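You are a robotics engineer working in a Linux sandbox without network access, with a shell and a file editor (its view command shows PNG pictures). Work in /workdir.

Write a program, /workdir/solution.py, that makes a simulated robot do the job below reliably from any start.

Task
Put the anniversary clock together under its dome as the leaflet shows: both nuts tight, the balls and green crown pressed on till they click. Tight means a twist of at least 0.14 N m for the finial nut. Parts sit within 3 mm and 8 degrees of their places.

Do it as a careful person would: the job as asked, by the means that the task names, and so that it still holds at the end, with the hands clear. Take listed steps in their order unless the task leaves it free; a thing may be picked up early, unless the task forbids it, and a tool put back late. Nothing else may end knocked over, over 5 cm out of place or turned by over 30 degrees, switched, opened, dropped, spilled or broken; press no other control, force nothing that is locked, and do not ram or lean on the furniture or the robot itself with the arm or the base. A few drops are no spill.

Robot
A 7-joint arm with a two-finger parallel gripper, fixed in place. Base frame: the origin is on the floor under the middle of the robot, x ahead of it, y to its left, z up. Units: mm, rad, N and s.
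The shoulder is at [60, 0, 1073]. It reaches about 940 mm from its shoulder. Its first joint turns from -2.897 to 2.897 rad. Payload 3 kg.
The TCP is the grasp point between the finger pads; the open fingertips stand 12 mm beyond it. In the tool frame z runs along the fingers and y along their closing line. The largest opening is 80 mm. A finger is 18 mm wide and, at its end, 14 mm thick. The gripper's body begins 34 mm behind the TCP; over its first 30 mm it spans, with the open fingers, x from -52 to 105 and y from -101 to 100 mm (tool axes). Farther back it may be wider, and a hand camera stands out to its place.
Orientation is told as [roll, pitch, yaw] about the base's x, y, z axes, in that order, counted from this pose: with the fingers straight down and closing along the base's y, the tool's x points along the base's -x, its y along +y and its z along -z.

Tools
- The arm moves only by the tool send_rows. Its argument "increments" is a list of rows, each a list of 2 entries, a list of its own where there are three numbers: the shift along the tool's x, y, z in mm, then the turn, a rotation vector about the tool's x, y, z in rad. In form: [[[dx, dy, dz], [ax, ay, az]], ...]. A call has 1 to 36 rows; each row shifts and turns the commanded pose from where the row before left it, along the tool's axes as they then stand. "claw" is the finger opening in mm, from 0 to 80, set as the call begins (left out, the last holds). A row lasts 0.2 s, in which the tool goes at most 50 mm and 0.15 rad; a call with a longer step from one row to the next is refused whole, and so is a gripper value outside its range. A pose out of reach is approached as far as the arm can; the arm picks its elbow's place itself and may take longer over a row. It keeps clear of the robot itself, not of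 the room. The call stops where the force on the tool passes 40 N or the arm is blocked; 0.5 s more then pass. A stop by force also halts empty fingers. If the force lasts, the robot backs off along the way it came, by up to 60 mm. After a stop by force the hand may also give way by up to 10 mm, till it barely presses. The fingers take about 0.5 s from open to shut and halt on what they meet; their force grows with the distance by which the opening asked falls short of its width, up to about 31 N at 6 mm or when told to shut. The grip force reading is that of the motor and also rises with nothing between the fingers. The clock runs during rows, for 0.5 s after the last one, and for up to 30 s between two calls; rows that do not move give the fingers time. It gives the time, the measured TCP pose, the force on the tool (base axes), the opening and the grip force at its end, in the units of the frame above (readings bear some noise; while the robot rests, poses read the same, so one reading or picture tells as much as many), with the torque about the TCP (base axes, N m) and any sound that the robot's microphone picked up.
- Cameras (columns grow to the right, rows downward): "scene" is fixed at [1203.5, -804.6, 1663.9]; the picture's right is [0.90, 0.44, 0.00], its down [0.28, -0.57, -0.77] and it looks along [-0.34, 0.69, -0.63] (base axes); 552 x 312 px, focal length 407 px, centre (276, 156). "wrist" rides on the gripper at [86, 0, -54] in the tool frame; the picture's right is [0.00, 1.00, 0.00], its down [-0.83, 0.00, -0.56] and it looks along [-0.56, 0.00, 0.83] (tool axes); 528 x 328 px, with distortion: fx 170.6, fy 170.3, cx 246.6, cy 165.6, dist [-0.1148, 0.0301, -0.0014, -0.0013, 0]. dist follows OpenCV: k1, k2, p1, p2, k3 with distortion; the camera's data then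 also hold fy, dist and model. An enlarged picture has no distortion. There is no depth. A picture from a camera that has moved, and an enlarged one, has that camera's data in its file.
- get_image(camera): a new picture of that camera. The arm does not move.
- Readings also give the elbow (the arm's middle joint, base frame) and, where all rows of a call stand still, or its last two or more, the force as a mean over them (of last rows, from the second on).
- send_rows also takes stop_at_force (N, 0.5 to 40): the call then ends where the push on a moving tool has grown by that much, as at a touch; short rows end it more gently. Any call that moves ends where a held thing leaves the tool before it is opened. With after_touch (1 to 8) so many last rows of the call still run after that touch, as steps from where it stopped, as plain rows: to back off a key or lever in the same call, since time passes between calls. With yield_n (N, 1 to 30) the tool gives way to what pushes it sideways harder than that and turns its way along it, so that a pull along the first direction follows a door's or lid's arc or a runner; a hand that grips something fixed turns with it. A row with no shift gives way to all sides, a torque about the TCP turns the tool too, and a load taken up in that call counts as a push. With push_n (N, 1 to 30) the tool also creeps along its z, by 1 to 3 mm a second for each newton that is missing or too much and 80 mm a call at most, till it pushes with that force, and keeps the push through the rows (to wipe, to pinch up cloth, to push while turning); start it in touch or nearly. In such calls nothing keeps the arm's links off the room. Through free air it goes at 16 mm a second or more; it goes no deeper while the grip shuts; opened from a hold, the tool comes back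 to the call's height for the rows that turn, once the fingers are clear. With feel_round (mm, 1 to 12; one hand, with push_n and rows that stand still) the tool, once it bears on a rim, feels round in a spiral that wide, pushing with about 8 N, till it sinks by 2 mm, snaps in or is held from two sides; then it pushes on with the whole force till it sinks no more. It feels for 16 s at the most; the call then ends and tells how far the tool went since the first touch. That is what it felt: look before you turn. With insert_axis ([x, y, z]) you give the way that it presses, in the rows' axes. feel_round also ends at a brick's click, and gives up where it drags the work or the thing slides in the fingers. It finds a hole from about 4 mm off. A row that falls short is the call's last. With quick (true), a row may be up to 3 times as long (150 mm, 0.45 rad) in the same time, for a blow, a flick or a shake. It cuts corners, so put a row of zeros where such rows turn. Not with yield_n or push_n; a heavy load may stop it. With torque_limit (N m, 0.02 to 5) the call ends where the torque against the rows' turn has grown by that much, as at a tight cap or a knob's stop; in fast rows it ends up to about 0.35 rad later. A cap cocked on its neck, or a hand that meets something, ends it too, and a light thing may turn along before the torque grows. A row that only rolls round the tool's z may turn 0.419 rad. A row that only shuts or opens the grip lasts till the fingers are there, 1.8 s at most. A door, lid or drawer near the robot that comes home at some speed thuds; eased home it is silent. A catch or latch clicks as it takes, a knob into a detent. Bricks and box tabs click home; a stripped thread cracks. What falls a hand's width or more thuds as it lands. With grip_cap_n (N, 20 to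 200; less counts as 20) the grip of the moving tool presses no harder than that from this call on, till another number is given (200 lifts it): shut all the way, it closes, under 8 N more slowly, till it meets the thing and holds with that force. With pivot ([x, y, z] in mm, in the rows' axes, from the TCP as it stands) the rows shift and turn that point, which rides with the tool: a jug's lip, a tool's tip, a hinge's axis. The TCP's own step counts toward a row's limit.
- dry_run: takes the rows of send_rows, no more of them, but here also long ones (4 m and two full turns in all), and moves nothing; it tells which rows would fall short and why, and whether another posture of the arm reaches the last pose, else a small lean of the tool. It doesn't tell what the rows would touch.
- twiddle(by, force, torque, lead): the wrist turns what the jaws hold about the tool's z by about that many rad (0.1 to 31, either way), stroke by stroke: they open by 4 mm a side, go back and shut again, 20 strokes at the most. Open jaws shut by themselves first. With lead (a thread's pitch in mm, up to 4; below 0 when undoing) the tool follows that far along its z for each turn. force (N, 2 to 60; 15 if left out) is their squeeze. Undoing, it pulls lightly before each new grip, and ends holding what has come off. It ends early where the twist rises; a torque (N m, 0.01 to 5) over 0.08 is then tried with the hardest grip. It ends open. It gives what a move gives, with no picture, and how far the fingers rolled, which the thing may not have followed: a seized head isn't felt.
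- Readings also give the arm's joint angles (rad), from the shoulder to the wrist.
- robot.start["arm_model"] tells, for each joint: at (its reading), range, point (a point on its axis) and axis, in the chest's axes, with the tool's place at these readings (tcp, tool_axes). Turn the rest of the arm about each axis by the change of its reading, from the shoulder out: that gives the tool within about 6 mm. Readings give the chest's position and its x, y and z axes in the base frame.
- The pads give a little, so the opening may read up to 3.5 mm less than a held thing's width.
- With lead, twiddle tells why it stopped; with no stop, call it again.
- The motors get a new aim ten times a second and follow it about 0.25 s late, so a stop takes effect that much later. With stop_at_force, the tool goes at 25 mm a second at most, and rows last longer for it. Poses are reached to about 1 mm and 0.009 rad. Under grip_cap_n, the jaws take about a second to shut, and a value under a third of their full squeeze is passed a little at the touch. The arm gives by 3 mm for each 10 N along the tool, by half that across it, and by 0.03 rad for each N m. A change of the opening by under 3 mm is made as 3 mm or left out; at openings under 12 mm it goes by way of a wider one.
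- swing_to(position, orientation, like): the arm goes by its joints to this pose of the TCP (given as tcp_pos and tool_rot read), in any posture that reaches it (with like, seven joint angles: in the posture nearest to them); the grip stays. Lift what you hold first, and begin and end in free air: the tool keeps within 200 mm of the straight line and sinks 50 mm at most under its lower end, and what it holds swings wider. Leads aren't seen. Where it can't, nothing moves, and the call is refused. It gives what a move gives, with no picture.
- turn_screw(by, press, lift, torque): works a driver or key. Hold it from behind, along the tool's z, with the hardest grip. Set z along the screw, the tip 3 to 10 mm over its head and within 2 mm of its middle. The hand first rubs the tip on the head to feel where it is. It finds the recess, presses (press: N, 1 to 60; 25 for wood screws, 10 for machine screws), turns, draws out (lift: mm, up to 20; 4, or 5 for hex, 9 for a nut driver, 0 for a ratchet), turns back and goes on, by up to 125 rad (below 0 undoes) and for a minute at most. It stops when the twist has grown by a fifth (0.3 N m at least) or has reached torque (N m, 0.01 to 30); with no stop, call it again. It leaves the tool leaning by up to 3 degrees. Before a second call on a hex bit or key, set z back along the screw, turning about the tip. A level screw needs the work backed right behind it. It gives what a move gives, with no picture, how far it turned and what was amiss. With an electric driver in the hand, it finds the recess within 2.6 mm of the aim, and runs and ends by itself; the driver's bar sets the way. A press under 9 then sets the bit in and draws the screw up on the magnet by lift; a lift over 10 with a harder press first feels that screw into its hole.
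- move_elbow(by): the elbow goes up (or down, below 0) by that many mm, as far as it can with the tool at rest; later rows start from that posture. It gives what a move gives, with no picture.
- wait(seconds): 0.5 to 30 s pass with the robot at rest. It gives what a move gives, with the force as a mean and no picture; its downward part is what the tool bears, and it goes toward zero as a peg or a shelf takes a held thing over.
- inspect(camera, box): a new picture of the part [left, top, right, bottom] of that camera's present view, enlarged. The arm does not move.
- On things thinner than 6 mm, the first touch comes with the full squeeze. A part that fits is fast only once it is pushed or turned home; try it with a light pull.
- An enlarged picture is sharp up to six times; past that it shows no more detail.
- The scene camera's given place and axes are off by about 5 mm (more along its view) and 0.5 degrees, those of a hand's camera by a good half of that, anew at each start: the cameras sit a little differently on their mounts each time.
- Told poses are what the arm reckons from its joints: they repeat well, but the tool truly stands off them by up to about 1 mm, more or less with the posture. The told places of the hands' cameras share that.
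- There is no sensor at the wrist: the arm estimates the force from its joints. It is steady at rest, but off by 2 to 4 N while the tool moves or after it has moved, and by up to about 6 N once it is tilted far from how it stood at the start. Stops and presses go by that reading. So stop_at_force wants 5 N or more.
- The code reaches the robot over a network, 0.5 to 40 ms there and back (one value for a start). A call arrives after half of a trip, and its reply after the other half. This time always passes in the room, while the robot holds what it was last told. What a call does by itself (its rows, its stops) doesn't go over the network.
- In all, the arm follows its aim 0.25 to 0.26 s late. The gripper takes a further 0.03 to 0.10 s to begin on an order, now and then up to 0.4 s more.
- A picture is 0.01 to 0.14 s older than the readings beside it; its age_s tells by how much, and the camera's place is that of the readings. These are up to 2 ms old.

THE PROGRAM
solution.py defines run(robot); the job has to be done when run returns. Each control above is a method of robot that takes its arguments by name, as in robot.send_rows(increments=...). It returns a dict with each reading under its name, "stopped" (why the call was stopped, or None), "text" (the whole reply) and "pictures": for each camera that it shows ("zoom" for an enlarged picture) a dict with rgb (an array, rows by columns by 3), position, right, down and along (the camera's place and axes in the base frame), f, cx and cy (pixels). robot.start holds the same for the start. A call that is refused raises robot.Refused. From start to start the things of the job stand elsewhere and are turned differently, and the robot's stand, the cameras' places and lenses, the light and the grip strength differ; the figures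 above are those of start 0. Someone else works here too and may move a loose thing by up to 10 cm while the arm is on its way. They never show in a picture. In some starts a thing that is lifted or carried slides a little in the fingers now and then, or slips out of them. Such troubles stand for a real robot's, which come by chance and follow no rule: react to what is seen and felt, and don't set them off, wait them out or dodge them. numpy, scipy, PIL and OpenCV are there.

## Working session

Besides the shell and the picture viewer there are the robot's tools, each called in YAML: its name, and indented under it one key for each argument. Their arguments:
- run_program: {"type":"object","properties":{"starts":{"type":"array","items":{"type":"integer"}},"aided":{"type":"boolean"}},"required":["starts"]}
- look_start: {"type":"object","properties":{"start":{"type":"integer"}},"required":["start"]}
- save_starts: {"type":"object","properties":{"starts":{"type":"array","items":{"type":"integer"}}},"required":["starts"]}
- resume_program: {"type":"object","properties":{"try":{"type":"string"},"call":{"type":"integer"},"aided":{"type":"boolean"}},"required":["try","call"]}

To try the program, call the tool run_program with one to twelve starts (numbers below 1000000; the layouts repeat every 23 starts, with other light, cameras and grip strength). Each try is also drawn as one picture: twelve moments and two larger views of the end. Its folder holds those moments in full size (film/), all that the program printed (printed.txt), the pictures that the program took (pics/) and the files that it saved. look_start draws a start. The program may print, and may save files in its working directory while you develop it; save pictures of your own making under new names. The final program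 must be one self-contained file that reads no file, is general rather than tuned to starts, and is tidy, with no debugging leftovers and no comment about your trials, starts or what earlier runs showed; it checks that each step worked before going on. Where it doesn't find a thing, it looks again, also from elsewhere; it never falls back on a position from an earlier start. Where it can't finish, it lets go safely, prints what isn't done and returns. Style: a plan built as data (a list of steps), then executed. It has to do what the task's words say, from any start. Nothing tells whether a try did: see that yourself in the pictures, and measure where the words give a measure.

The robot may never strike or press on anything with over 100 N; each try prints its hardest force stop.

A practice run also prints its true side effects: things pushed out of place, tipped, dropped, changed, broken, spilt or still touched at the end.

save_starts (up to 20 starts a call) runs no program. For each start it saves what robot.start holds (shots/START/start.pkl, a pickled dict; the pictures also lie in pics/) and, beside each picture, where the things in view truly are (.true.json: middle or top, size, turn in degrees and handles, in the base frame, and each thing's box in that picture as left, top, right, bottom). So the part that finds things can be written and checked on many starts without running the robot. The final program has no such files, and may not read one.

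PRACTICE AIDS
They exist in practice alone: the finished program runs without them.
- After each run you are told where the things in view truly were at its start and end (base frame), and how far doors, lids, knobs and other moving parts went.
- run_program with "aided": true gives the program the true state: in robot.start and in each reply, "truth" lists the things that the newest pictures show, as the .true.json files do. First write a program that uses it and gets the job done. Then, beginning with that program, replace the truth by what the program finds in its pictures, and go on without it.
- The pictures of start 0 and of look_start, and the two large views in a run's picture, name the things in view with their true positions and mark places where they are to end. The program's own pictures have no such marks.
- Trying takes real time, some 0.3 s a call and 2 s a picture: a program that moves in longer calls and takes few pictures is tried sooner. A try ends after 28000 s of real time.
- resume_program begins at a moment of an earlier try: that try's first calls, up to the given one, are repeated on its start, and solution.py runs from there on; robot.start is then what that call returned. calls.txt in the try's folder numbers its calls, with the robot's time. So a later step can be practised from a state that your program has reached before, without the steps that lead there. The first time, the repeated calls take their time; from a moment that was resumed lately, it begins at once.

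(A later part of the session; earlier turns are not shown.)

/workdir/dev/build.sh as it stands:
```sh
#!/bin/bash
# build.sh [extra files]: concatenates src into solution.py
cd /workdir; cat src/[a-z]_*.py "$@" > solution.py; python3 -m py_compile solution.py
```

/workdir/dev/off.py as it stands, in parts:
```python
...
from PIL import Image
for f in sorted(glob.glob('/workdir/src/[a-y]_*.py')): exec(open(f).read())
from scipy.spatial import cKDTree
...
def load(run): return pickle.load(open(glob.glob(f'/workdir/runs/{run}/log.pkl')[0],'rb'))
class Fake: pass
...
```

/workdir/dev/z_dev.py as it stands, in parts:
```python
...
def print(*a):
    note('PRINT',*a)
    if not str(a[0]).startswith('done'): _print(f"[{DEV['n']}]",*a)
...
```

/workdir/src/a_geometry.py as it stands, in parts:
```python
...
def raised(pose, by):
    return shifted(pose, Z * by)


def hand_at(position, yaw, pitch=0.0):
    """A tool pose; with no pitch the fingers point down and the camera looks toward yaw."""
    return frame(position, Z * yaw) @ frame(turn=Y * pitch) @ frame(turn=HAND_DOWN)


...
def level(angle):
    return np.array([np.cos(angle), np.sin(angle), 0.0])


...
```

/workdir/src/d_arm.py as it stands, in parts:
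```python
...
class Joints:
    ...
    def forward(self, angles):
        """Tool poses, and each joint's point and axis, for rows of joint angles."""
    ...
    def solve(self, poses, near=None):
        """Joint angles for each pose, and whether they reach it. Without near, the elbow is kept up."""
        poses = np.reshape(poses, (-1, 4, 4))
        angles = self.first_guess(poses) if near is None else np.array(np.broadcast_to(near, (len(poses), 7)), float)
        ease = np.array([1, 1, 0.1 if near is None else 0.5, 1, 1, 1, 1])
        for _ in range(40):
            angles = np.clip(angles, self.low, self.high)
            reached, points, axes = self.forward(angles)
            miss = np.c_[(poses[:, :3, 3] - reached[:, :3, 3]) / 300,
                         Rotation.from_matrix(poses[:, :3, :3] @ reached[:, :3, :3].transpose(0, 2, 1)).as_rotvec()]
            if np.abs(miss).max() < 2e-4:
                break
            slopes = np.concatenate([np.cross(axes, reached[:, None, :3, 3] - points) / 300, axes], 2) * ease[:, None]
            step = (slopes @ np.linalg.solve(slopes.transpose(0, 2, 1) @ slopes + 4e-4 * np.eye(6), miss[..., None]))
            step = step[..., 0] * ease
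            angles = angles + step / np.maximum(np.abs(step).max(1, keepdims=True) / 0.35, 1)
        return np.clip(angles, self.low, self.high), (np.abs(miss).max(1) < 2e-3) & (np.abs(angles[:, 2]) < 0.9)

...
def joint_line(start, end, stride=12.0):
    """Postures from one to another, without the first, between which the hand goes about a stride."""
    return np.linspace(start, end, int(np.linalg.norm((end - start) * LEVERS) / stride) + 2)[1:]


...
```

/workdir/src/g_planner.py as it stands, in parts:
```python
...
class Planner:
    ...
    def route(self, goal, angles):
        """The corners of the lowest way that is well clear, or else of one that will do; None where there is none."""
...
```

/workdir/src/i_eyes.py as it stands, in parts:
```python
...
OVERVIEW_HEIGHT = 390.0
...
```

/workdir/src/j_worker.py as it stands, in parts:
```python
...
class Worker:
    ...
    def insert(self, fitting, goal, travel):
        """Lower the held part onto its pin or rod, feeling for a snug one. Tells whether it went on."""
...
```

```bash
cd /workdir && head -8 runs/042_start16/trace.txt | cut -c1-250; cat src/g_planner.py; python3 - <<'E'
import pickle
s=pickle.load(open('/workdir/shots/16/start.pkl','rb'))
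print(s['text'][:600])
E
```

```text
   # ===== find the parts
   # STATE 0
1 send_rows {'increments': 3} -> 1.1 [-40.0, 474.5, 1130.4] [0.002, 0.0, 0.0] F[0.8, -1.9, -1.1] w80.0 []
   # survey TROUBLE there is no clear way for the arm
   # PRINT trouble (find the parts): there is no clear way for the arm
   # STATE 1
2 send_rows {'increments': 1} -> 2.0 [-39.7, 474.7, 1130.1] [0.0, 0.0, 0.0] F[1.0, -1.9, -0.5] w80.0 []
   # survey TROUBLE there is no clear way for the arm


# ---------------------------------------------------------------------------
# Planning: holds, viewpoints and routes
# ---------------------------------------------------------------------------

HOVER, SHORT_HOVER, LIFT, WAY_GAP, CRUISE = 70.0, 40.0, 50.0, 18.0, 100.0
TOUCH = 8.0
SWAY = 0.12


@dataclass(eq=False)
class Seat:
    """Where a part is to be let go, from how high it has to come straight down, and how far it then slides by itself."""
    pose: np.ndarray
    travel: float = 0.0
    cost: float = 0.0
    slide: float = 0.0


@dataclass(eq=False)
class Access:
    """How the hand gets at a part: its pose and opening, the arm's posture, and from how far back it comes."""
    pose: np.ndarray
    angles: np.ndarray
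    opening: float
    cost: float
    hover: float = HOVER


@dataclass(eq=False)
class Move:
    hold: Hold
    seat: Seat
    take: Access
    put: Access
    cost: float


class Planner:
    """failures: the tool poses at which something went wrong; others are then preferred."""

    def __init__(self, arm, camera, room):
        self.arm, self.joints, self.camera, self.room = arm, arm.joints, camera, room
        self.failures = []

    def obstacles(self, *without):
        column = Thing(COLUMN, frame(self.joints.shoulder))
        return Obstacles(self.room.standing(*without) + [column], self.room.table)

    def postures(self, poses):
        """For each tool pose the joint angles, and a cost that is infinite where it can't be reached."""
        flat = np.reshape(poses, (-1, 4, 4))
        _, first, back = np.unique(np.round(flat.reshape(-1, 16), 2) + 0.0, axis=0, return_index=True, return_inverse=True)
        flat = flat[first]
        angles, costs = np.zeros((len(flat), 7)), np.full(len(flat), np.inf)
        above = (Obstacles([], self.room.table).headroom(hand_shape(30), flat) > -0.5) & (flat[:, 2, 2] < 0.2)
        if above.any():
            angles[above], reached = self.joints.solve(flat[above])
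            slack = np.minimum(angles - self.joints.low, self.joints.high - angles)[above]
            cost = (0.4 * np.arccos(np.clip(-flat[above, 2, 2], -1, 1)) + 12 * (np.maximum(0.35 - slack, 0) ** 2).sum(1)
                    + np.abs(angles[above]) @ (0, 0, 0.5, 0, 0.15, 0, 0) + np.maximum(0.3 - angles[above, 5], 0))
            costs[above] = np.where(reached, cost, np.inf)
        return angles[back.ravel()].reshape(*np.shape(poses)[:-2], 7), costs[back.ravel()].reshape(np.shape(poses)[:-2])

    def access(self, pose, angles, width, others, part, rise):
        """Check the ways along the fingers and straight up from a hold on a part; None where they are blocked."""
        along = [backed(pose, by) for by in (0, 15, 35, HOVER)]
        above = [raised(pose, by) for by in np.linspace(0, rise, 2 + int(rise / 30))[1:]]
        part = Obstacles([part], self.room.table, lambda _: -6)
        best = None
        for spare in (7.0, 3.5) if width else (0.0,):
            opening = min(round(width + 2 * spare), 80)
            headroom = others.headroom(hand_shape(opening), pose)
            least = 10.0 if headroom > -0.5 else 0
            for obstacles, path in ((others, along + above), (part, along)):
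                for step in path:
                    floor = 0.8 if obstacles is others else 7
                    room = obstacles.clearance(hand_shape(opening), step) if least > 0 else 0
                    least = min(least, room) if room > floor else 0
            cost = 0.25 * max(4 - least, 0) ** 2 + 0.03 * (10 - least) + 0.2 * (spare == 3.5) + 0.2 * max(2 - headroom, 0)
            if least > 0 and (best is None or cost < best.cost):
                best = Access(pose, angles, opening, cost)
            if least >= 4:
                break
        if best is None:
            return None
        best.cost += sum(gap(failure[:3, 3], pose[:3, 3]) < 12 and np.linalg.norm(turn_between(failure, pose)) < 0.2
                         for failure in self.failures)
        for best.hover in (HOVER, SHORT_HOVER):
            ends, reached = self.joints.solve([backed(pose, best.hover), above[-1]], angles)
            if (reached.all() and np.abs(ends - angles).max() < 1.0
                    and others.link_clearance(self.joints.links(np.r_[ends, [angles]])) > 0):
                return best
            best.cost += 1.0
        return None

    def reach(self, thing, choices, rise=10.0):
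        """The best of some holds on a thing that stays where it is, with its access; None where there is none."""
        poses = thing.pose @ np.reshape([hold.pose for hold in choices], (-1, 4, 4))
        angles, costs = self.postures(poses)
        costs = costs + [hold.cost for hold in choices] + 0.02 * np.abs(angles - self.arm.angles).sum(1)
        others, best, least = self.obstacles(thing), None, np.inf
        for index in np.argsort(costs):
            if costs[index] >= least:
                break
            access = self.access(poses[index], angles[index], choices[index].width, others, thing, rise)
            if access and costs[index] + access.cost < least:
                best, least = (choices[index], access), costs[index] + access.cost
        return best

    def move(self, thing, seats, choices):
        """The best way to bring a thing to one of the seats in one of the holds; None where there is none."""
        in_hand, kind = thing is self.room.held, thing.kind
        others = self.obstacles(thing)
        grips = np.array([hold.pose for hold in choices])
        take_angles, take_costs = (np.array([self.arm.angles]), np.zeros(1)) if in_hand else self.postures(thing.pose @ grips)
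        usable = np.flatnonzero(np.isfinite(take_costs))
        goals = [replace(seat, pose=seat.pose @ frame(turn=Z * 2 * np.pi * k / kind.turns))
                 for seat in seats for k in range(kind.turns if seat.pose[2, 2] > 0.9 else 1)]
        if not len(usable) or not goals:
            return None
        puts = np.array([goal.pose for goal in goals])[:, None] @ grips[usable]
        put_angles, costs = self.postures(puts)
        costs = (costs + (take_costs + [hold.cost for hold in choices])[usable] + [[goal.cost] for goal in goals]
                 + 0.04 * np.abs(put_angles - take_angles[usable]).sum(-1))
        known = {}

        def checked(pose, angles, width, place, rise):
            key = (np.round(pose, 1) + 0.0).tobytes()
            if key not in known:
                known[key] = self.access(pose, angles, width, others, Thing(kind, place), rise)
            return known[key]

        best = None
        for row, column in zip(*np.unravel_index(np.argsort(costs, axis=None), costs.shape)):
            if costs[row, column] >= (best.cost if best else np.inf):
                break
            goal, index = goals[row], usable[column]
            hold = choices[index]
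            take = (Access(self.arm.pose, self.arm.angles, hold.width, 0.0) if in_hand
                    else checked(thing.pose @ hold.pose, take_angles[index], hold.width, thing.pose, LIFT))
            put = take and checked(puts[row, column], put_angles[row, column], hold.width, goal.pose, goal.travel + LIFT)
            if put and (best is None or costs[row, column] + take.cost + put.cost < best.cost):
                best = Move(hold, goal, take, put, costs[row, column] + take.cost + put.cost)
        return best

    def free_spots(self, thing, count=3):
        """Points of the table, well apart and well inside its edge, with room round them and in easy reach."""
        shoulder = self.joints.shoulder
        points = flat_grid(850, 25) + (*shoulder[:2], self.room.table)
        points = points[np.abs(np.arctan2(points[:, 1], points[:, 0] - shoulder[0])) < 2.0]
        points = points[beyond(self.room.bare_points, points) < -50]
        room = np.min([distance_from(other, points) for other in self.room.standing(thing)], axis=0)
        room -= np.linalg.norm((thing.corners - thing.middle)[:, :2], axis=1).max()
        merit = np.minimum(room, 110) - 0.3 * np.abs(np.linalg.norm((points - shoulder)[:, :2], axis=1) - 520)
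        merit[(room < 25) | (distance_from(thing, points) < 30) & (thing is not self.room.held)] = -np.inf
        chosen = []
        while len(chosen) < count and np.isfinite(merit).any():
            chosen.append(points[np.argmax(merit)])
            merit[np.linalg.norm(points - chosen[-1], axis=1) < 80] = -np.inf
        return chosen

    def table_seats(self, thing, rest):
        """Seats at any heading on free spots of the table, for the thing in one of its resting turns.
        A lying thing keeps the side down that is down now, or else the one away from the hand."""
        down = -thing.pose[2, :3] if thing is not self.room.held else self.room.grasp.pose[:3, 2]
        turn = rest if rest is UPRIGHT else rest @ frame(turn=-Z * heading(down))
        yaws = [0] if rest is UPRIGHT and thing.kind.turns == ROUND else np.radians(range(0, 360, 30))
        return [Seat(shifted(resting(thing.kind.shape, frame(turn=Z * yaw) @ turn), spot), 0.0, 0.1 * rank)
                for rank, spot in enumerate(self.free_spots(thing)) for yaw in yaws]

    def bodies(self):
        """The shapes that move with the tool, with their poses in its frame."""
        hand = [(hand_shape(round(self.arm.opening)), np.eye(4))]
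        return hand + ([(self.room.held.kind.shape, inverse(self.room.grasp.pose))] if self.room.held else [])

    def room_at(self, obstacles, poses, allowances=0.0, enough=-np.inf):
        """The least gap, plus each pose's allowance, round the hand and what it holds. It stops under enough."""
        poses = np.reshape(poses, (-1, 4, 4))
        allowances = np.broadcast_to(allowances, len(poses))
        least = min((obstacles.headroom(shape, poses @ place) + allowances).min() for shape, place in self.bodies())
        for (pose, allowance), (shape, place) in itertools.product(zip(poses, allowances), self.bodies()):
            if least >= enough:
                least = min(least, obstacles.clearance(shape, pose @ place) + allowance)
        return least

    def viewpoints(self, thing, distance, pitches=(0.0, -0.3, 0.3), row=-0.1):
        """Tool poses, with their postures, that show the thing, each from another direction than those before.
        row tells how far down the picture it is to appear, in focal lengths."""
        target, mount = thing.middle, self.camera.mount
        outward = heading(target - self.joints.shoulder)
        poses = np.array([hand_at((0, 0, 0), outward + yaw, pitch)
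                          for yaw in np.radians(range(0, 360, 30)) for pitch in pitches for _ in range(3)])
        ranges = distance + np.resize([0, 50, 120], len(poses))
        sights = poses[:, :3, :3] @ mount[:3, :3] @ unit([0, row, 1])
        poses[:, :3, 3] = target - sights * ranges[:, None] - poses[:, :3, :3] @ mount[:3, 3]
        angles, costs = self.postures(poses)
        costs = (0.3 * costs + (ranges - distance) / 100 + 0.05 * np.abs(angles - self.arm.angles).sum(1)
                 + np.tile(np.repeat(0.15 * np.arange(len(pitches)), 3), 12))
        dots = thing.corners[::max(1, len(thing.corners) // 20)]
        obstacles, checked = self.obstacles(), set()
        while np.isfinite(costs).any():
            index = int(np.argmin(costs))
            if index in checked:
                yield poses[index], angles[index]
                costs = costs + 6 * np.maximum(sights @ sights[index] - 0.45, 0) ** 2
                costs[index] = np.inf
            elif (self.room_at(obstacles, poses[index], 0, WAY_GAP) < WAY_GAP
                  or obstacles.link_clearance(self.joints.links(angles[index])) < 0):
                costs[index] = np.inf
            else:
                eye = (poses[index] @ mount)[:3, 3]
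                costs[index] += 3 * np.any([other.kind.shape.hides(other.pose, dots, eye) for other
                                            in self.room.standing(thing, *thing.members)] or [[0]], axis=0).mean()
                costs[index] += 0.02 * (WAY_GAP - min(self.room_at(self.round_dome(), poses[index]), WAY_GAP))
                checked.add(index)

    def round_dome(self):
        """The loose dome with a wide berth, since it is tall and may have been moved."""
        return Obstacles([dome for dome in self.room.loose(DOME) if dome is not self.room.held], 0.0, lambda _: 70)

    def is_clear(self, obstacles, poses, share):
        """Whether a way keeps that share of the wanted gap. Near its ends it may be as tight as it is at them."""
        wanted = np.full(len(poses), WAY_GAP + (SWAY * self.room.held.kind.shape.radius if self.room.held else 0))
        for end in (poses[0], poses[-1]):
            away = np.linalg.norm((poses - end)[:, :3] * (80, 80, 80, 1) * [[1], [1], [0.3]], axis=(1, 2))
            wanted = np.minimum(wanted, self.room_at(obstacles, end) + 0.15 * away)
        return self.room_at(obstacles, poses, 1 - np.minimum(share * wanted, wanted), 0) > 0

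    def steadied(self, start, end):
        """The postures up to one, with enough on the way that a large held part tilts no more than at the two ends."""
        held = self.room.held
        if held is None or held.kind.shape.radius < 40:
            return [end]
        line = np.linspace(start, end, 3)
        poses = self.joints.forward(line)[0]
        first, middle, last = poses[:, :3, :3] @ self.room.grasp.pose[2, :3]
        if angle_between(middle, first + last) < SWAY / 2:
            return [end]
        (posture,), (reached,) = self.joints.solve(turned(poses[1], np.cross(middle, unit(first + last))), line[1])
        if not reached or np.abs(posture - line[1]).max() > 0.4 * np.abs(end - start).max():
            return [end]
        return self.steadied(start, posture) + self.steadied(posture, end)

    def ways(self, goal, angles):
        """Ever higher ways to the goal (up, across and down), each as the postures at its corners and its tool poses."""
        ends, obstacles, shoulder = (self.arm.pose, goal), self.obstacles(), self.joints.shoulder
        lowest = min(end[2, 3] for end in ends)
        if gap(goal[:3, 3], self.arm.pose[:3, 3]) > 100:
            lowest = max(lowest, *(end[2, 3] + CRUISE - obstacles.headroom(shape, end @ place)
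                                   for end in ends for shape, place in self.bodies()))
        for rise, inward in itertools.product((0, 40, 90, 150, 220, 300, 380), (0, 0.6)):
            vias = [shifted(end, Z * max(lowest + rise - end[2, 3], 0) - level(heading(end[:3, 3] - shoulder))
                            * inward * (gap(end[:3, 3], shoulder) - 550)) for end in ends]
            postures, reached = self.joints.solve(vias, [self.arm.angles, angles])
            corners = [self.arm.angles, postures[0], *self.steadied(*postures), angles]
            way = np.concatenate([[self.arm.angles]] + [joint_line(*pair) for pair in zip(corners, corners[1:])])
            if reached.all() and obstacles.link_clearance(self.joints.links(way[::3])) > -10:
                yield corners, self.joints.forward(way)[0]

    def route(self, goal, angles):
        """The corners of the lowest way that is well clear, or else of one that will do; None where there is none."""
        obstacles, dome, tight = self.obstacles(), self.round_dome(), []
        for corners, poses in self.ways(goal, angles):
            if self.is_clear(obstacles, poses, 0.85) and self.is_clear(dome, poses[::3], 0.1):
                return corners
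            tight.append((corners, poses))
        return next((corners for share in (0.85, 0.5) for corners, poses in tight if self.is_clear(obstacles, poses, share)), None)

    def draw_back(self):
        """Take the hand straight out of a tight place, along the freest of a few lines. Tells whether it did."""
        here, obstacles = self.arm.pose, self.obstacles()
        inward = -level(heading(here[:3, 3] - self.joints.shoulder))
        lines = [between(here, shifted(here, 100 * unit(way)), 10)
                 for way in (Z, -here[:3, 2], Z - here[:3, 2], Z + inward, 2 * Z + inward)]
        lines = [line for line in lines if self.joints.solve(line[-1], self.arm.angles)[1].all()]
        rooms = [min(self.room_at(obstacles, line), 5) for line in lines]
        if not lines or max(rooms) < min(self.room_at(obstacles, here), 3) - 1.5:
            return False
        return self.arm.follow(lines[np.argmax(rooms)][-1:], 5, stop_at_force=TOUCH)

    def travel(self, goal, near=None):
        """Bring the tool to a pose in free air, in a posture near the given one."""
        (angles,), (reached,) = self.joints.solve(goal, near)
        if not reached:
            raise NoWay("the place is out of the arm's reach")
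        corners = self.route(goal, angles)
        if corners is None and self.arm.pose[2, 3] < self.room.table + 300 and self.draw_back():
            corners = self.route(goal, angles)
        if corners is None:
            raise NoWay("there is no clear way for the arm")
        stops = [stop for start, end in zip(corners, corners[1:]) if np.linalg.norm((end - start) * LEVERS) > 8
                 for stop in joint_line(start, end, 650)][:-1] + corners[-1:]
        for pose, posture in zip([*self.joints.forward(stops)[0][:-1], goal], stops):
            if not self.arm.swing(pose, posture):
                raise Trouble(f"the arm was stopped on its way ({self.arm.reply['stopped']})")
clock: 0.0
tcp_pos: [-40.2, 474.7, 998.7]
tool_rot: [0.0, 0.0, 0.0]
force: [0.0, 0.0, 0.0]
wrist_torque: [0.0, 0.0, 0.0]
grip_width: 80.0
grip_force: 0.1
joint angles: [0.597, -0.232, 1.164, 2.37, 0.278, 0.883, 1.573]
elbow: [-17.0, 40.0, 1387.9]
chest position: [0.3, -0.1, 1073.0]
chest axes: [[1.0, 0.0002, 0.0], [-0.0002, 1.0, 0.0], [0.0, 0.0, 1.0]]
```

View /workdir/runs/042_start16/film.png

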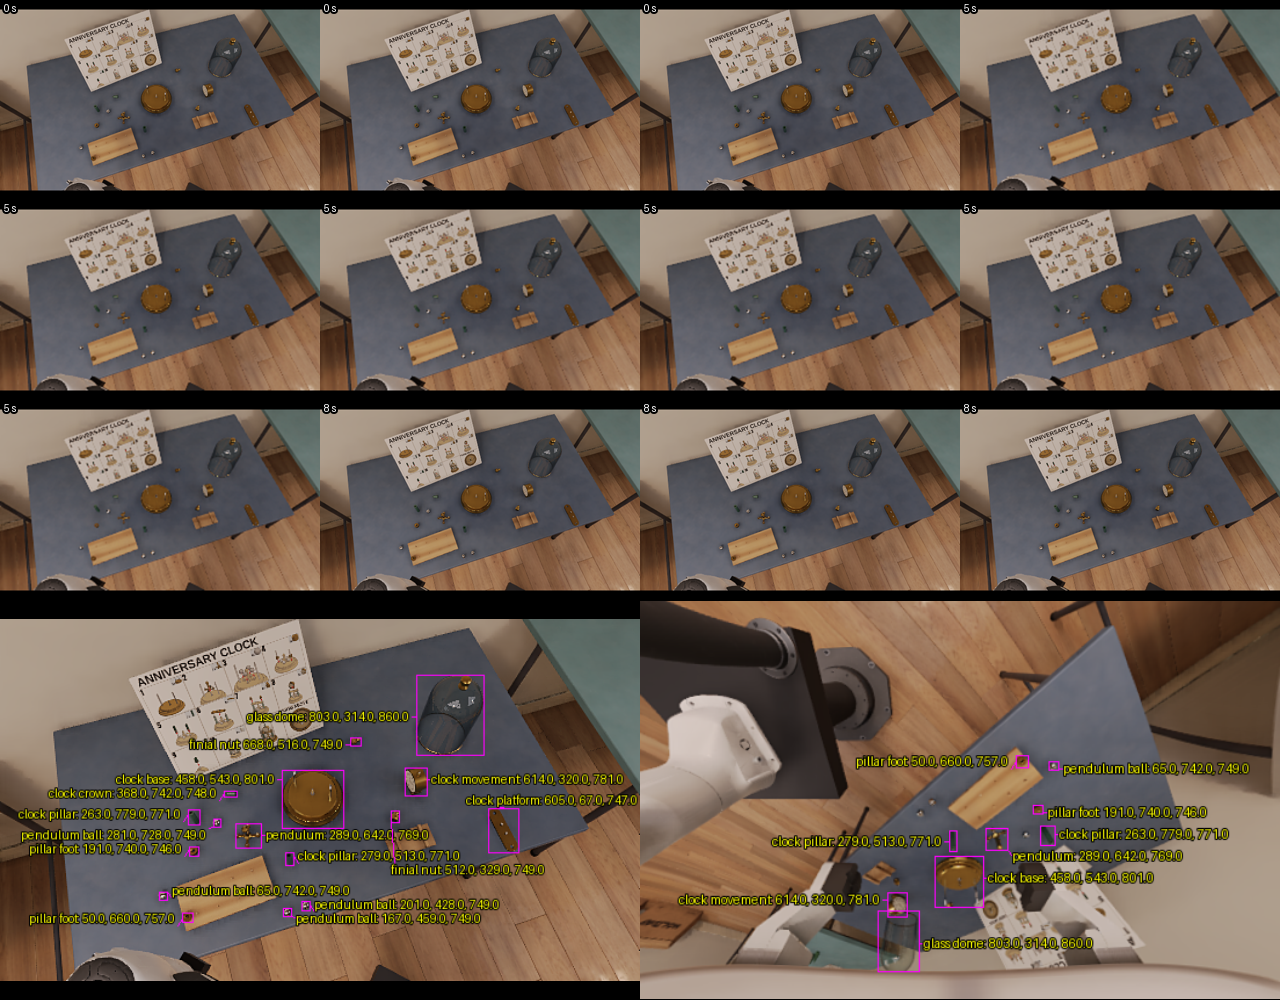

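```bash
cd /workdir && cat > /tmp/e9.py <<'E'
def rep(f,a,b):
    p='/workdir/src/'+f;s=open(p).read();assert s.count(a)==1,(f,a[:60],s.count(a));open(p,'w').write(s.replace(a,b))
rep('d_arm.py','''        ease = np.array([1, 1, 0.1 if near is None else 0.5, 1, 1, 1, 1])
''','''        ease = np.array([1, 1, 0.1 if near is None else 0.5, 1, 1, 1, 1])
        elbow_swing = np.maximum(np.abs(angles[:, 2]) + 0.2, 0.9)
''')
rep('d_arm.py','(np.abs(angles[:, 2]) < 0.9)','(np.abs(angles[:, 2]) < elbow_swing)')
E
python3 /tmp/e9.py; cat > /tmp/first.py <<'E'
import sys;sys.path.insert(0,'/workdir/dev')
from off import *
for d in sorted(glob.glob('/workdir/shots/*/start.pkl'),key=lambda f:int(f.split('/')[-2])):
    s=pickle.load(open(d,'rb'));r=Fake();r.start=s
    w=Worker(r);arm=w.arm;q0=arm.angles.copy()
    up=raised(arm.pose,max(w.room.table+OVERVIEW_HEIGHT-arm.pose[2,3],0))
    (q,),(ok,)=arm.joints.solve(up,arm.angles);arm.pose=arm.aim=up;arm.angles=q
    way=np.mean(w.eyes.sector);goal=hand_at(w.eyes.foot+level(way)*585+Z*OVERVIEW_HEIGHT,way,0.3)
    (a,),(re_,)=arm.joints.solve(goal)
    c=w.planner.route(goal,a)
    low=None if c is None else min(arm.joints.forward(joint_line(x,y))[0][:,2,3].min() for x,y in zip(c,c[1:]))
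    print(d.split('/')[-2],s['tcp_pos'],q0,ok,re_,np.degrees(w.eyes.sector).round(),c is not None and len(c),low and round(low))
E
OMP_NUM_THREADS=1 python3 /tmp/first.py
```

```text
0 [179.6, 376.4, 1045.0] [ 1.24 -0.44  0.03  2.59  0.01  0.99  1.25] True True [-12.  74.] 4 1130
1 [370.6, 313.3, 1023.6] [ 0.79 -0.26  0.    2.49  0.    0.91  0.79] True True [ 34. 118.] 4 1130
2 [440.0, -66.7, 1059.5] [-0.15 -0.49 -0.02  2.59 -0.01  1.04 -0.17] True True [-20.  76.] 4 1130
3 [207.4, 312.7, 1026.8] [ 1.12 -0.59  0.01  2.76  0.01  0.97  1.12] True True [10. 94.] 4 1130
4 [426.6, 100.7, 1024.9] [ 0.25 -0.46  0.02  2.66  0.01  0.94  0.26] True True [-6. 86.] 4 1130
5 [493.8, -66.7, 1038.9] [-0.13 -0.29 -0.02  2.47 -0.01  0.96 -0.15] True True [-72.  72.] 4 1130
6 [243.0, 400.1, 1019.8] [ 1.13 -0.26  0.01  2.5   0.    0.9   1.14] True True [-20.  98.] 4 1130
7 [383.4, 298.1, 1071.5] [ 0.73 -0.32  0.01  2.42  0.    1.05  0.74] True True [ 4. 96.] 4 1130
8 [469.2, 286.6, 1077.1] [ 0.59 -0.15  0.02  2.22  0.01  1.06  0.61] True True [-24. 110.] 4 1130
9 [406.7, 326.8, 1080.2] [ 0.74 -0.22  0.01  2.29  0.    1.07  0.75] True True [10. 80.] 4 1130
10 [343.6, 386.0, 1093.1] [ 0.93 -0.22  0.    2.26  0.    1.1   0.94] True True [ 4. 98.] 4 1130
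11 [125.6, 426.5, 1006.3] [ 1.37 -0.26  0.05  2.54  0.02  0.87  1.41] True True [ 10. 102.] 4 1130
12 [392.5, 0.4, 1061.2] [ 0.07 -0.68 -0.07  2.73 -0.05  1.09  0.04] True True [-12.  66.] 4 1130
13 [479.1, -77.6, 992.2] [ 0.06 -0.26 -0.25  2.57 -0.09  0.83 -0.12] True True [-66.  38.] 4 1130
14 [111.1, 364.9, 1046.3] [ 1.33 -0.53  0.09  2.66  0.06  1.01  1.39] True True [-12.  90.] 4 1130
15 [113.5, 418.7, 1047.7] [ 1.31 -0.36  0.13  2.51  0.06  0.99  1.4 ] True True [-70.  68.] 4 1130
16 [-40.2, 474.7, 998.7] [ 0.6  -0.23  1.16  2.37  0.28  0.88  1.57] True True [ -4. 104.] 4 1130
17 [375.0, 307.6, 1072.7] [ 0.75 -0.32  0.02  2.41  0.01  1.05  0.77] True True [12. 92.] 4 1130
18 [153.3, -384.3, 1011.1] [-1.32 -0.38 -0.02  2.64 -0.01  0.89 -1.33] True True [-64.  12.] 4 1130
19 [481.9, 55.3, 1037.2] [ 0.11 -0.33  0.02  2.52  0.01  0.95  0.12] True True [-8. 92.] 4 1130
20 [387.0, 249.0, 988.9] [ 0.65 -0.29  0.    2.62  0.    0.81  0.65] True True [-12.  88.] 4 1130
21 [209.6, 490.3, 1067.6] [ 1.25 -0.1   0.02  2.19  0.    1.05  1.27] True True [-20.  72.] 4 1130
22 [390.0, 277.3, 1035.8] [ 0.7  -0.31  0.    2.5   0.    0.95  0.7 ] True True [-12.  80.] 4 1130
23 [415.3, 179.7, 1033.3] [ 0.47 -0.41  0.    2.6   0.    0.95  0.47] True True [-14.  74.] 4 1130
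24 [395.2, 223.5, 1038.2] [ 0.59 -0.4   0.    2.58  0.    0.96  0.59] True True [ 32. 138.] 4 1130
```

```bash
cd /workdir && python3 - <<'E'
import pickle,glob,json
for f in glob.glob('shots/20/pics/*scene*.true.json')+glob.glob('shots/20/*scene*.true.json'):
    d=json.load(open(f)); d=d if isinstance(d,list) else d.get('things',d)
    for t in d:
        if 'board' in t['name'] or 'rest' in t['name']: print(t)
E
grep -n "update board\|update base" runs/042_start43/trace.txt | cut -c1-130 | awk 'NR%3==1' | head -40; for r in runs/042*; do echo "== $r"; awk '/===== set the dome/{p=1} /===== look the clock/{p=0} p' $r/trace.txt | grep "update base\|insert ->\|height dome\|held dome" | sed 's/tilt.*//; s/, /,/g; s/   # //' | tail -5 | cut -c1-110; done
```

```text
78:   # update base 2 True [0.8, 0.79] [523.36, 348.84, 739.35] ERR [0.4, -0.2, -1.2] tilt 0/0 yaw 149/149.0
386:   # update board 2 True [0.75, 0.76] [309.03, 458.7, 739.2] 
467:   # update base 2 True [0.87, 0.84] [523.15, 348.79, 739.67] ERR [0.2, -0.2, -0.8] tilt 0/0 yaw 149/149.0
505:   # update base 1 True [0.82] [522.97, 349.03, 739.42] ERR [-0.0, 0.0, -1.1] tilt 0/0 yaw 149/149.0
582:   # update base 2 True [0.78, 0.79] [523.43, 348.82, 739.35] ERR [0.4, -0.2, -1.1] tilt 0/0 yaw 149/149.0
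659:   # update base 1 True [0.8] [523.31, 349.34, 739.68] ERR [0.3, 0.3, -0.8] tilt 0/0 yaw 149/149.0
735:   # update base 2 True [0.75, 0.78] [523.16, 348.87, 739.6] ERR [0.2, -0.1, -0.9] tilt 0/0 yaw 149/149.0
794:   # update base 1 True [0.74] [521.08, 350.51, 739.0] ERR [0.1, -0.5, -1.5] tilt 0/0 yaw 148/148.0
856:   # update base 1 True [0.75] [519.58, 351.82, 739.9] ERR [0.6, -0.2, -0.6] tilt 0/0 yaw 150/150.0
895:   # update base 2 True [0.75, 0.76] [519.87, 351.21, 739.16] ERR [-0.1, 0.2, -1.3] tilt 0/0 yaw 150/150.0
954:   # update base 2 True [0.76, 0.72] [520.11, 351.3, 739.53] ERR [0.1, 0.3, -1.0] tilt 0/0 yaw 150/150.0
1034:   # update base 1 True [0.77] [519.91, 351.33, 739.76] ERR [-0.1, 0.3, -0.7] tilt 0/0 yaw 150/150.0
== runs/042_start12
held dome [0.7] in tool [162.54,-1.47,167.05] [-0.7,0.01,-0.71] ERR [0.2,-1.5,0.6] 
held dome [0.67] in tool [162.15,-1.27,167.43] [-0.7,0.0,-0.72] ERR [1.7,-0.7,0.3] 
update base 1 True [0.67] [664.3,213.99,740.47] ERR [2.3,-1.0,-0.0] 
insert -> True dome [0.58,0.24,-0.55]
height dome -1.0 ERR [0.3,-1.0,0.6] 
== runs/042_start16
== runs/042_start17
held dome [0.74] in tool [59.1,-0.4,226.59] [-0.26,0.0,-0.97] ERR [-0.6,-0.8,-0.2] 
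held dome [0.71] in tool [57.21,-0.5,226.64] [-0.25,0.0,-0.97] ERR [-0.8,-0.5,0.1] 
update base 1 True [0.53] [508.32,549.97,740.23] ERR [-0.7,-0.0,-0.3] 
insert -> True dome [-0.96,0.25,-0.39]
height dome -1.5 ERR [0.3,-1.0,0.4] 
== runs/042_start19
held dome [0.68] in tool [-0.98,-0.33,238.31] [0.0,0.0,-1.0] ERR [-2.3,0.6,-3.7] 
held dome [0.59] in tool [4.76,-0.48,230.97] [-0.02,0.0,-1.0] ERR [-0.4,0.2,3.5] 
update base 1 True [0.63] [473.46,407.91,739.99] ERR [-0.5,-0.1,-0.5] 
insert -> True dome [-0.85,-0.62,2.89]
height dome 1.5 ERR [0.5,0.9,0.1] 
== runs/042_start29
held dome [0.76] in tool [0.51,0.64,234.0] [0.01,-0.0,-1.0] ERR [-0.2,-0.5,0.0] 
held dome [0.67] in tool [-1.3,0.83,234.28] [0.01,-0.0,-1.0] ERR [0.5,-0.2,0.1] 
update base 1 True [0.56] [415.04,531.27,739.28] ERR [0.0,0.3,-1.2] 
insert -> True dome [1.88,-1.43,0.24]
height dome 0.5 ERR [-1.0,0.3,-0.6] 
== runs/042_start43
held dome [0.75] in tool [114.22,-0.43,202.81] [-0.5,0.0,-0.87] ERR [-1.2,-0.3,-0.9] 
held dome [0.61] in tool [114.21,-0.45,202.77] [-0.5,0.0,-0.87] ERR [1.4,0.2,0.3] 
update base 1 True [0.77] [519.91,351.33,739.76] ERR [-0.1,0.3,-0.7] 
insert -> True dome [-0.26,-0.7,-0.17]
height dome 0.5 ERR [0.9,0.3,-0.1] 
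```

```bash
cd /workdir && dev/build.sh dev/z_dev.py
```

```text
(no output)
```

run_program:
  starts: [16,24,30,33,38,41]
  aided: true

```text
start 16: the program ran to its end; ended at 1339 s after 749 calls; force stops 0; side effects: none; picture: runs/043_start16/film.png
truly, at the start (base frame, mm): clock base middle [458.0, 543.0, 801.0], turned -86.0 degrees; pendulum middle [289.0, 642.0, 769.0], turned -61.0 degrees; pillar foot middle [50.0, 660.0, 757.0], turned -133.0 degrees; clock pillar middle [279.0, 513.0, 771.0], turned 100.0 degrees; pillar foot middle [191.0, 740.0, 746.0], turned 49.0 degrees; clock pillar middle [263.0, 779.0, 771.0], turned 30.0 degrees; clock platform middle [605.0, 67.0, 747.0], turned 46.0 degrees; clock movement middle [614.0, 320.0, 781.0], turned -135.0 degrees; glass dome middle [803.0, 314.0, 860.0], turned 89.0 degrees; pendulum ball middle [65.0, 742.0, 749.0], turned -166.0 degrees; pendulum ball middle [201.0, 428.0, 749.0], turned -78.0 degrees; pendulum ball middle [167.0, 459.0, 749.0], turned -114.0 degrees; pendulum ball middle [281.0, 728.0, 749.0], turned 30.0 degrees; finial nut middle [668.0, 516.0, 749.0], turned -41.0 degrees; finial nut middle [512.0, 329.0, 749.0], turned 5.0 degrees; clock crown middle [368.0, 742.0, 748.0], turned 114.0 degrees
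truly, at the end (base frame, mm): clock base middle [457.0, 543.0, 801.0], turned -86.0 degrees; pendulum middle [458.0, 542.0, 804.0], turned 1.0 degrees; clock pillar middle [460.0, 495.0, 814.0], turned 89.0 degrees; pillar foot middle [454.0, 590.0, 777.0], turned 13.0 degrees; clock pillar middle [455.0, 590.0, 814.0], turned 3.0 degrees; clock platform middle [457.0, 542.0, 852.0], turned 94.0 degrees; clock movement middle [456.0, 542.0, 891.0], turned -87.0 degrees; glass dome middle [458.0, 543.0, 882.0], turned 129.0 degrees; pendulum ball middle [432.0, 542.0, 789.0], turned 86.0 degrees; finial nut middle [454.0, 590.0, 865.0], turned 147.0 degrees; finial nut middle [460.0, 495.0, 865.0], turned -78.0 degrees; clock crown middle [457.0, 542.0, 940.0], turned -144.0 degrees; platform rest middle [467.0, 269.0, 749.0], turned -45.0 degrees
calls 749 pics 244 real 1355s cpu 118s mem 513

start 24: the program ran to its end; ended at 1511 s after 909 calls; force stops 0; side effects: none; picture: runs/043_start24/film.png
truly, at the start (base frame, mm): clock base middle [300.0, 490.0, 801.0], turned 0.0 degrees; pendulum middle [298.0, 643.0, 769.0], turned 52.0 degrees; pillar foot middle [128.0, 571.0, 746.0], turned -110.0 degrees; clock pillar middle [273.0, 285.0, 771.0], turned 61.0 degrees; pillar foot middle [141.0, 525.0, 746.0], turned 33.0 degrees; clock pillar middle [138.0, 609.0, 771.0], turned 91.0 degrees; clock platform middle [499.0, 412.0, 751.0], turned 152.0 degrees; clock movement middle [213.0, 340.0, 781.0], turned -156.0 degrees; glass dome middle [555.0, 614.0, 860.0], turned 78.0 degrees; pendulum ball middle [-9.0, 636.0, 749.0], turned -115.0 degrees; pendulum ball middle [94.0, 396.0, 760.0], turned 114.0 degrees; pendulum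 ball middle [124.0, 300.0, 749.0], turned -108.0 degrees; pendulum ball middle [39.0, 509.0, 749.0], turned -28.0 degrees; finial nut middle [423.0, 630.0, 749.0], turned -176.0 degrees; finial nut middle [526.0, 496.0, 749.0], turned -15.0 degrees; clock crown middle [211.0, 684.0, 748.0], turned 128.0 degrees
truly, at the end (base frame, mm): clock base middle [300.0, 490.0, 801.0], turned 0.0 degrees; pendulum middle [300.0, 490.0, 804.0], turned 87.0 degrees; pillar foot middle [348.0, 490.0, 777.0], turned -139.0 degrees; clock pillar middle [252.0, 490.0, 814.0], turned 77.0 degrees; clock pillar middle [348.0, 489.0, 814.0], turned 60.0 degrees; clock platform middle [299.0, 490.0, 852.0], turned 179.0 degrees; clock movement middle [299.0, 490.0, 891.0], turned 179.0 degrees; glass dome middle [299.0, 491.0, 882.0], turned 92.0 degrees; pendulum ball middle [325.0, 489.0, 789.0], turned -59.0 degrees; pendulum ball middle [298.0, 464.0, 789.0], turned -67.0 degrees; pendulum ball middle [274.0, 492.0, 789.0], turned 43.0 degrees; finial nut middle [252.0, 490.0, 865.0], turned 134.0 degrees; finial nut middle [348.0, 490.0, 865.0], turned -18.0 degrees; clock crown middle [299.0, 490.0, 940.0], turned -72.0 degrees
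[69] trouble (make room round the base): the fingers did not get hold of the nut
[91] trouble (put the pendulum on the centre pin): the pendulum is not where it was
calls 907 pics 325 real 1477s cpu 148s mem 500

start 30: the program ran to its end; ended at 1720 s after 1018 calls; force stops 0; side effects: none; picture: runs/043_start30/film.png
truly, at the start (base frame, mm): clock base middle [491.0, 623.0, 801.0], turned -138.0 degrees; pendulum middle [377.0, 516.0, 769.0], turned -127.0 degrees; pillar foot middle [315.0, 798.0, 746.0], turned 104.0 degrees; clock pillar middle [324.0, 628.0, 771.0], turned 18.0 degrees; pillar foot middle [367.0, 689.0, 746.0], turned 120.0 degrees; clock pillar middle [338.0, 354.0, 771.0], turned 65.0 degrees; clock platform middle [609.0, 190.0, 747.0], turned -120.0 degrees; clock movement middle [651.0, 537.0, 781.0], turned -83.0 degrees; glass dome middle [724.0, 426.0, 860.0], turned -130.0 degrees; pendulum ball middle [241.0, 736.0, 749.0], turned 143.0 degrees; pendulum ball middle [146.0, 553.0, 749.0], turned 147.0 degrees; pendulum ball middle [207.0, 763.0, 749.0], turned -119.0 degrees; pendulum ball middle [8.0, 756.0, 749.0], turned 41.0 degrees; finial nut middle [542.0, 484.0, 749.0], turned -36.0 degrees; finial nut middle [326.0, 439.0, 749.0], turned -151.0 degrees; clock crown middle [245.0, 534.0, 748.0], turned -80.0 degrees
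truly, at the end (base frame, mm): clock base middle [492.0, 622.0, 801.0], turned -138.0 degrees; pendulum middle [492.0, 623.0, 804.0], turned -50.0 degrees; clock pillar middle [457.0, 590.0, 814.0], turned 14.0 degrees; clock pillar middle [528.0, 655.0, 814.0], turned -115.0 degrees; clock platform middle [491.0, 622.0, 852.0], turned -138.0 degrees; clock movement middle [491.0, 622.0, 891.0], turned -138.0 degrees; glass dome middle [492.0, 623.0, 882.0], turned -103.0 degrees; pendulum ball middle [508.0, 603.0, 789.0], turned -21.0 degrees; finial nut middle [456.0, 590.0, 865.0], turned 134.0 degrees; finial nut middle [528.0, 654.0, 865.0], turned -97.0 degrees; clock crown middle [491.0, 622.0, 940.0], turned 160.0 degrees; platform rest middle [467.0, 339.0, 749.0], turned -45.0 degrees
[91] trouble (put the pendulum on the centre pin): the fingers did not get hold of the pendulum
[101] trouble (put the pendulum on the centre pin): the pendulum is not where it was
[495] trouble (press ball 3 onto the pendulum): the ball did not go on
calls 1018 pics 324 real 1543s cpu 131s mem 454

start 33: the program ran to its end; ended at 969 s after 1138 calls; force stops 0; side effects: none; picture: runs/043_start33/film.png
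truly, at the start (base frame, mm): clock base middle [480.0, 524.0, 801.0], turned -132.0 degrees; pendulum middle [260.0, 817.0, 769.0], turned 55.0 degrees; pillar foot middle [399.0, 623.0, 746.0], turned -178.0 degrees; clock pillar middle [300.0, 441.0, 771.0], turned 124.0 degrees; pillar foot middle [470.0, 700.0, 746.0], turned 95.0 degrees; clock pillar middle [47.0, 647.0, 771.0], turned -131.0 degrees; clock platform middle [596.0, 249.0, 751.0], turned 142.0 degrees; clock movement middle [411.0, 780.0, 781.0], turned 36.0 degrees; glass dome middle [799.0, 373.0, 860.0], turned 26.0 degrees; pendulum ball middle [17.0, 725.0, 749.0], turned -75.0 degrees; pendulum ball middle [95.0, 624.0, 749.0], turned -96.0 degrees; pendulum ball middle [285.0, 490.0, 749.0], turned 114.0 degrees; pendulum ball middle [164.0, 764.0, 760.0], turned -128.0 degrees; finial nut middle [468.0, 322.0, 749.0], turned -69.0 degrees; finial nut middle [392.0, 347.0, 749.0], turned 53.0 degrees; clock crown middle [333.0, 653.0, 748.0], turned -135.0 degrees
truly, at the end (base frame, mm): clock base middle [480.0, 524.0, 801.0], turned -132.0 degrees; pendulum middle [481.0, 524.0, 804.0], turned 137.0 degrees; pillar foot middle [512.0, 559.0, 777.0], turned 169.0 degrees; clock pillar middle [513.0, 559.0, 814.0], turned 111.0 degrees; pillar foot middle [448.0, 488.0, 777.0], turned -172.0 degrees; clock pillar middle [448.0, 489.0, 814.0], turned -173.0 degrees; clock platform middle [493.0, 510.0, 803.0], turned 76.0 degrees; clock movement middle [411.0, 780.0, 781.0], turned 36.0 degrees; glass dome middle [799.0, 373.0, 860.0], turned 26.0 degrees; pendulum ball middle [462.0, 505.0, 790.0], turned -25.0 degrees; pendulum ball middle [498.0, 543.0, 788.0], turned -77.0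 degrees; pendulum ball middle [461.0, 542.0, 789.0], turned 175.0 degrees; pendulum ball middle [499.0, 506.0, 789.0], turned -113.0 degrees; finial nut middle [468.0, 322.0, 749.0], turned -69.0 degrees; finial nut middle [392.0, 347.0, 749.0], turned 53.0 degrees; clock crown middle [333.0, 653.0, 748.0], turned -135.0 degrees
[247] trouble (press ball 4 onto the pendulum): the ball is not where it was
[490] trouble (lay the platform on the pillars): the arm was stopped on its way (the held thing left the tool; the commanded pose is now the measured one)
[542] trouble (lay the platform on the pillars): the platform slipped out of the fingers
[640] trouble (lay the platform on the pillars): the platform can't be found
[739] trouble (lay the platform on the pillars): the platform can't be found
[838] trouble (lay the platform on the pillars): the platform can't be found
[937] trouble (lay the platform on the pillars): the platform can't be found
[1036] trouble (lay the platform on the pillars): the platform can't be found
[1135] trouble (lay the platform on the pillars): the platform can't be found
[1138] not done: lay the platform on the pillars; screw nut 1 tight; screw nut 2 tight; stand the movement on the platform; press the crown onto the movement; set the dome over the clock; look the clock over; stand clear
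calls 1138 pics 684 real 899s cpu 131s mem 563

start 38: the program ran to its end; ended at 3383 s after 2088 calls; force stops 0; side effects: none; picture: runs/043_start38/film.png
truly, at the start (base frame, mm): clock base middle [540.0, 250.0, 801.0], turned -90.0 degrees; pendulum middle [353.0, 567.0, 769.0], turned -179.0 degrees; pillar foot middle [558.0, 674.0, 746.0], turned -18.0 degrees; clock pillar middle [552.0, 557.0, 771.0], turned -96.0 degrees; pillar foot middle [477.0, 736.0, 746.0], turned 92.0 degrees; clock pillar middle [549.0, 360.0, 771.0], turned -97.0 degrees; clock platform middle [659.0, 101.0, 747.0], turned -85.0 degrees; clock movement middle [474.0, -53.0, 781.0], turned -27.0 degrees; glass dome middle [534.0, -198.0, 860.0], turned -46.0 degrees; pendulum ball middle [424.0, 701.0, 749.0], turned -138.0 degrees; pendulum ball middle [552.0, 471.0, 749.0], turned -107.0 degrees; pendulum ball middle [565.0, 602.0, 749.0], turned 146.0 degrees; pendulum ball middle [495.0, 430.0, 760.0], turned 33.0 degrees; finial nut middle [392.0, 226.0, 749.0], turned -36.0 degrees; finial nut middle [354.0, 128.0, 749.0], turned 8.0 degrees; clock crown middle [611.0, 556.0, 748.0], turned 86.0 degrees
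truly, at the end (base frame, mm): clock base middle [540.0, 250.0, 801.0], turned -90.0 degrees; pendulum middle [540.0, 250.0, 804.0], turned -88.0 degrees; pillar foot middle [539.0, 202.0, 777.0], turned -125.0 degrees; clock pillar middle [539.0, 202.0, 814.0], turned -125.0 degrees; clock pillar middle [540.0, 298.0, 814.0], turned -98.0 degrees; clock platform middle [539.0, 250.0, 852.0], turned -90.0 degrees; clock movement middle [540.0, 250.0, 891.0], turned 90.0 degrees; glass dome middle [539.0, 250.0, 882.0], turned -2.0 degrees; pendulum ball middle [514.0, 249.0, 789.0], turned -124.0 degrees; finial nut middle [540.0, 298.0, 865.0], turned 95.0 degrees; finial nut middle [539.0, 202.0, 865.0], turned -35.0 degrees; clock crown middle [539.0, 250.0, 940.0], turned -168.0 degrees; platform rest middle [420.0, 60.0, 749.0], turned -90.0 degrees
[306] trouble (press ball 1 onto the pendulum): the ball did not go on
[464] trouble (press ball 3 onto the pendulum): the ball slipped out of the fingers
[701] trouble (press ball 3 onto the pendulum): the ball did not go on
[729] trouble (press ball 3 onto the pendulum): the arm was stopped on its way (the held thing left the tool; the commanded pose is now the measured one)
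[1144] trouble (press ball 3 onto the pendulum): the ball did not go on
[1559] trouble (press ball 4 onto the pendulum): the ball did not go on
[1682] trouble (put foot 2 on its rod): the foot slipped out of the fingers
calls 2088 pics 658 real 2706s cpu 270s mem 544

start 41: the program ran to its end; ended at 1650 s after 958 calls; force stops 0; side effects: none; picture: runs/043_start41/film.png
truly, at the start (base frame, mm): clock base middle [642.0, -400.0, 801.0], turned -85.0 degrees; pendulum middle [713.0, -248.0, 769.0], turned -46.0 degrees; pillar foot middle [658.0, -160.0, 746.0], turned 157.0 degrees; clock pillar middle [399.0, -242.0, 771.0], turned 47.0 degrees; pillar foot middle [686.0, -47.0, 746.0], turned 98.0 degrees; clock pillar middle [602.0, -217.0, 747.0], turned -84.0 degrees; clock platform middle [490.0, -688.0, 751.0], turned -141.0 degrees; clock movement middle [578.0, -545.0, 781.0], turned 178.0 degrees; glass dome middle [730.0, -583.0, 860.0], turned -175.0 degrees; pendulum ball middle [543.0, -128.0, 760.0], turned 57.0 degrees; pendulum ball middle [385.0, -331.0, 749.0], turned 171.0 degrees; pendulum ball middle [608.0, -57.0, 749.0], turned -127.0 degrees; pendulum ball middle [744.0, -85.0, 749.0], turned -80.0 degrees; finial nut middle [390.0, -731.0, 749.0], turned -51.0 degrees; finial nut middle [494.0, -546.0, 749.0], turned 71.0 degrees; clock crown middle [554.0, 55.0, 748.0], turned 64.0 degrees
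truly, at the end (base frame, mm): clock base middle [642.0, -400.0, 801.0], turned -85.0 degrees; pendulum middle [643.0, -400.0, 804.0], turned 5.0 degrees; clock pillar middle [638.0, -352.0, 814.0], turned 53.0 degrees; pillar foot middle [646.0, -447.0, 777.0], turned 72.0 degrees; clock pillar middle [646.0, -448.0, 814.0], turned 65.0 degrees; clock platform middle [642.0, -399.0, 852.0], turned -85.0 degrees; clock movement middle [641.0, -399.0, 891.0], turned -86.0 degrees; glass dome middle [643.0, -401.0, 882.0], turned -171.0 degrees; finial nut middle [646.0, -448.0, 865.0], turned -176.0 degrees; finial nut middle [638.0, -352.0, 865.0], turned 36.0 degrees; clock crown middle [642.0, -399.0, 940.0], turned -176.0 degrees; clock parts board middle [500.0, -140.0, 749.0], turned -90.0 degrees
[253] trouble (press ball 2 onto the pendulum): the ball did not go on
[342] trouble (press ball 2 onto the pendulum): the ball did not go on
calls 958 pics 283 real 1500s cpu 140s mem 541
```

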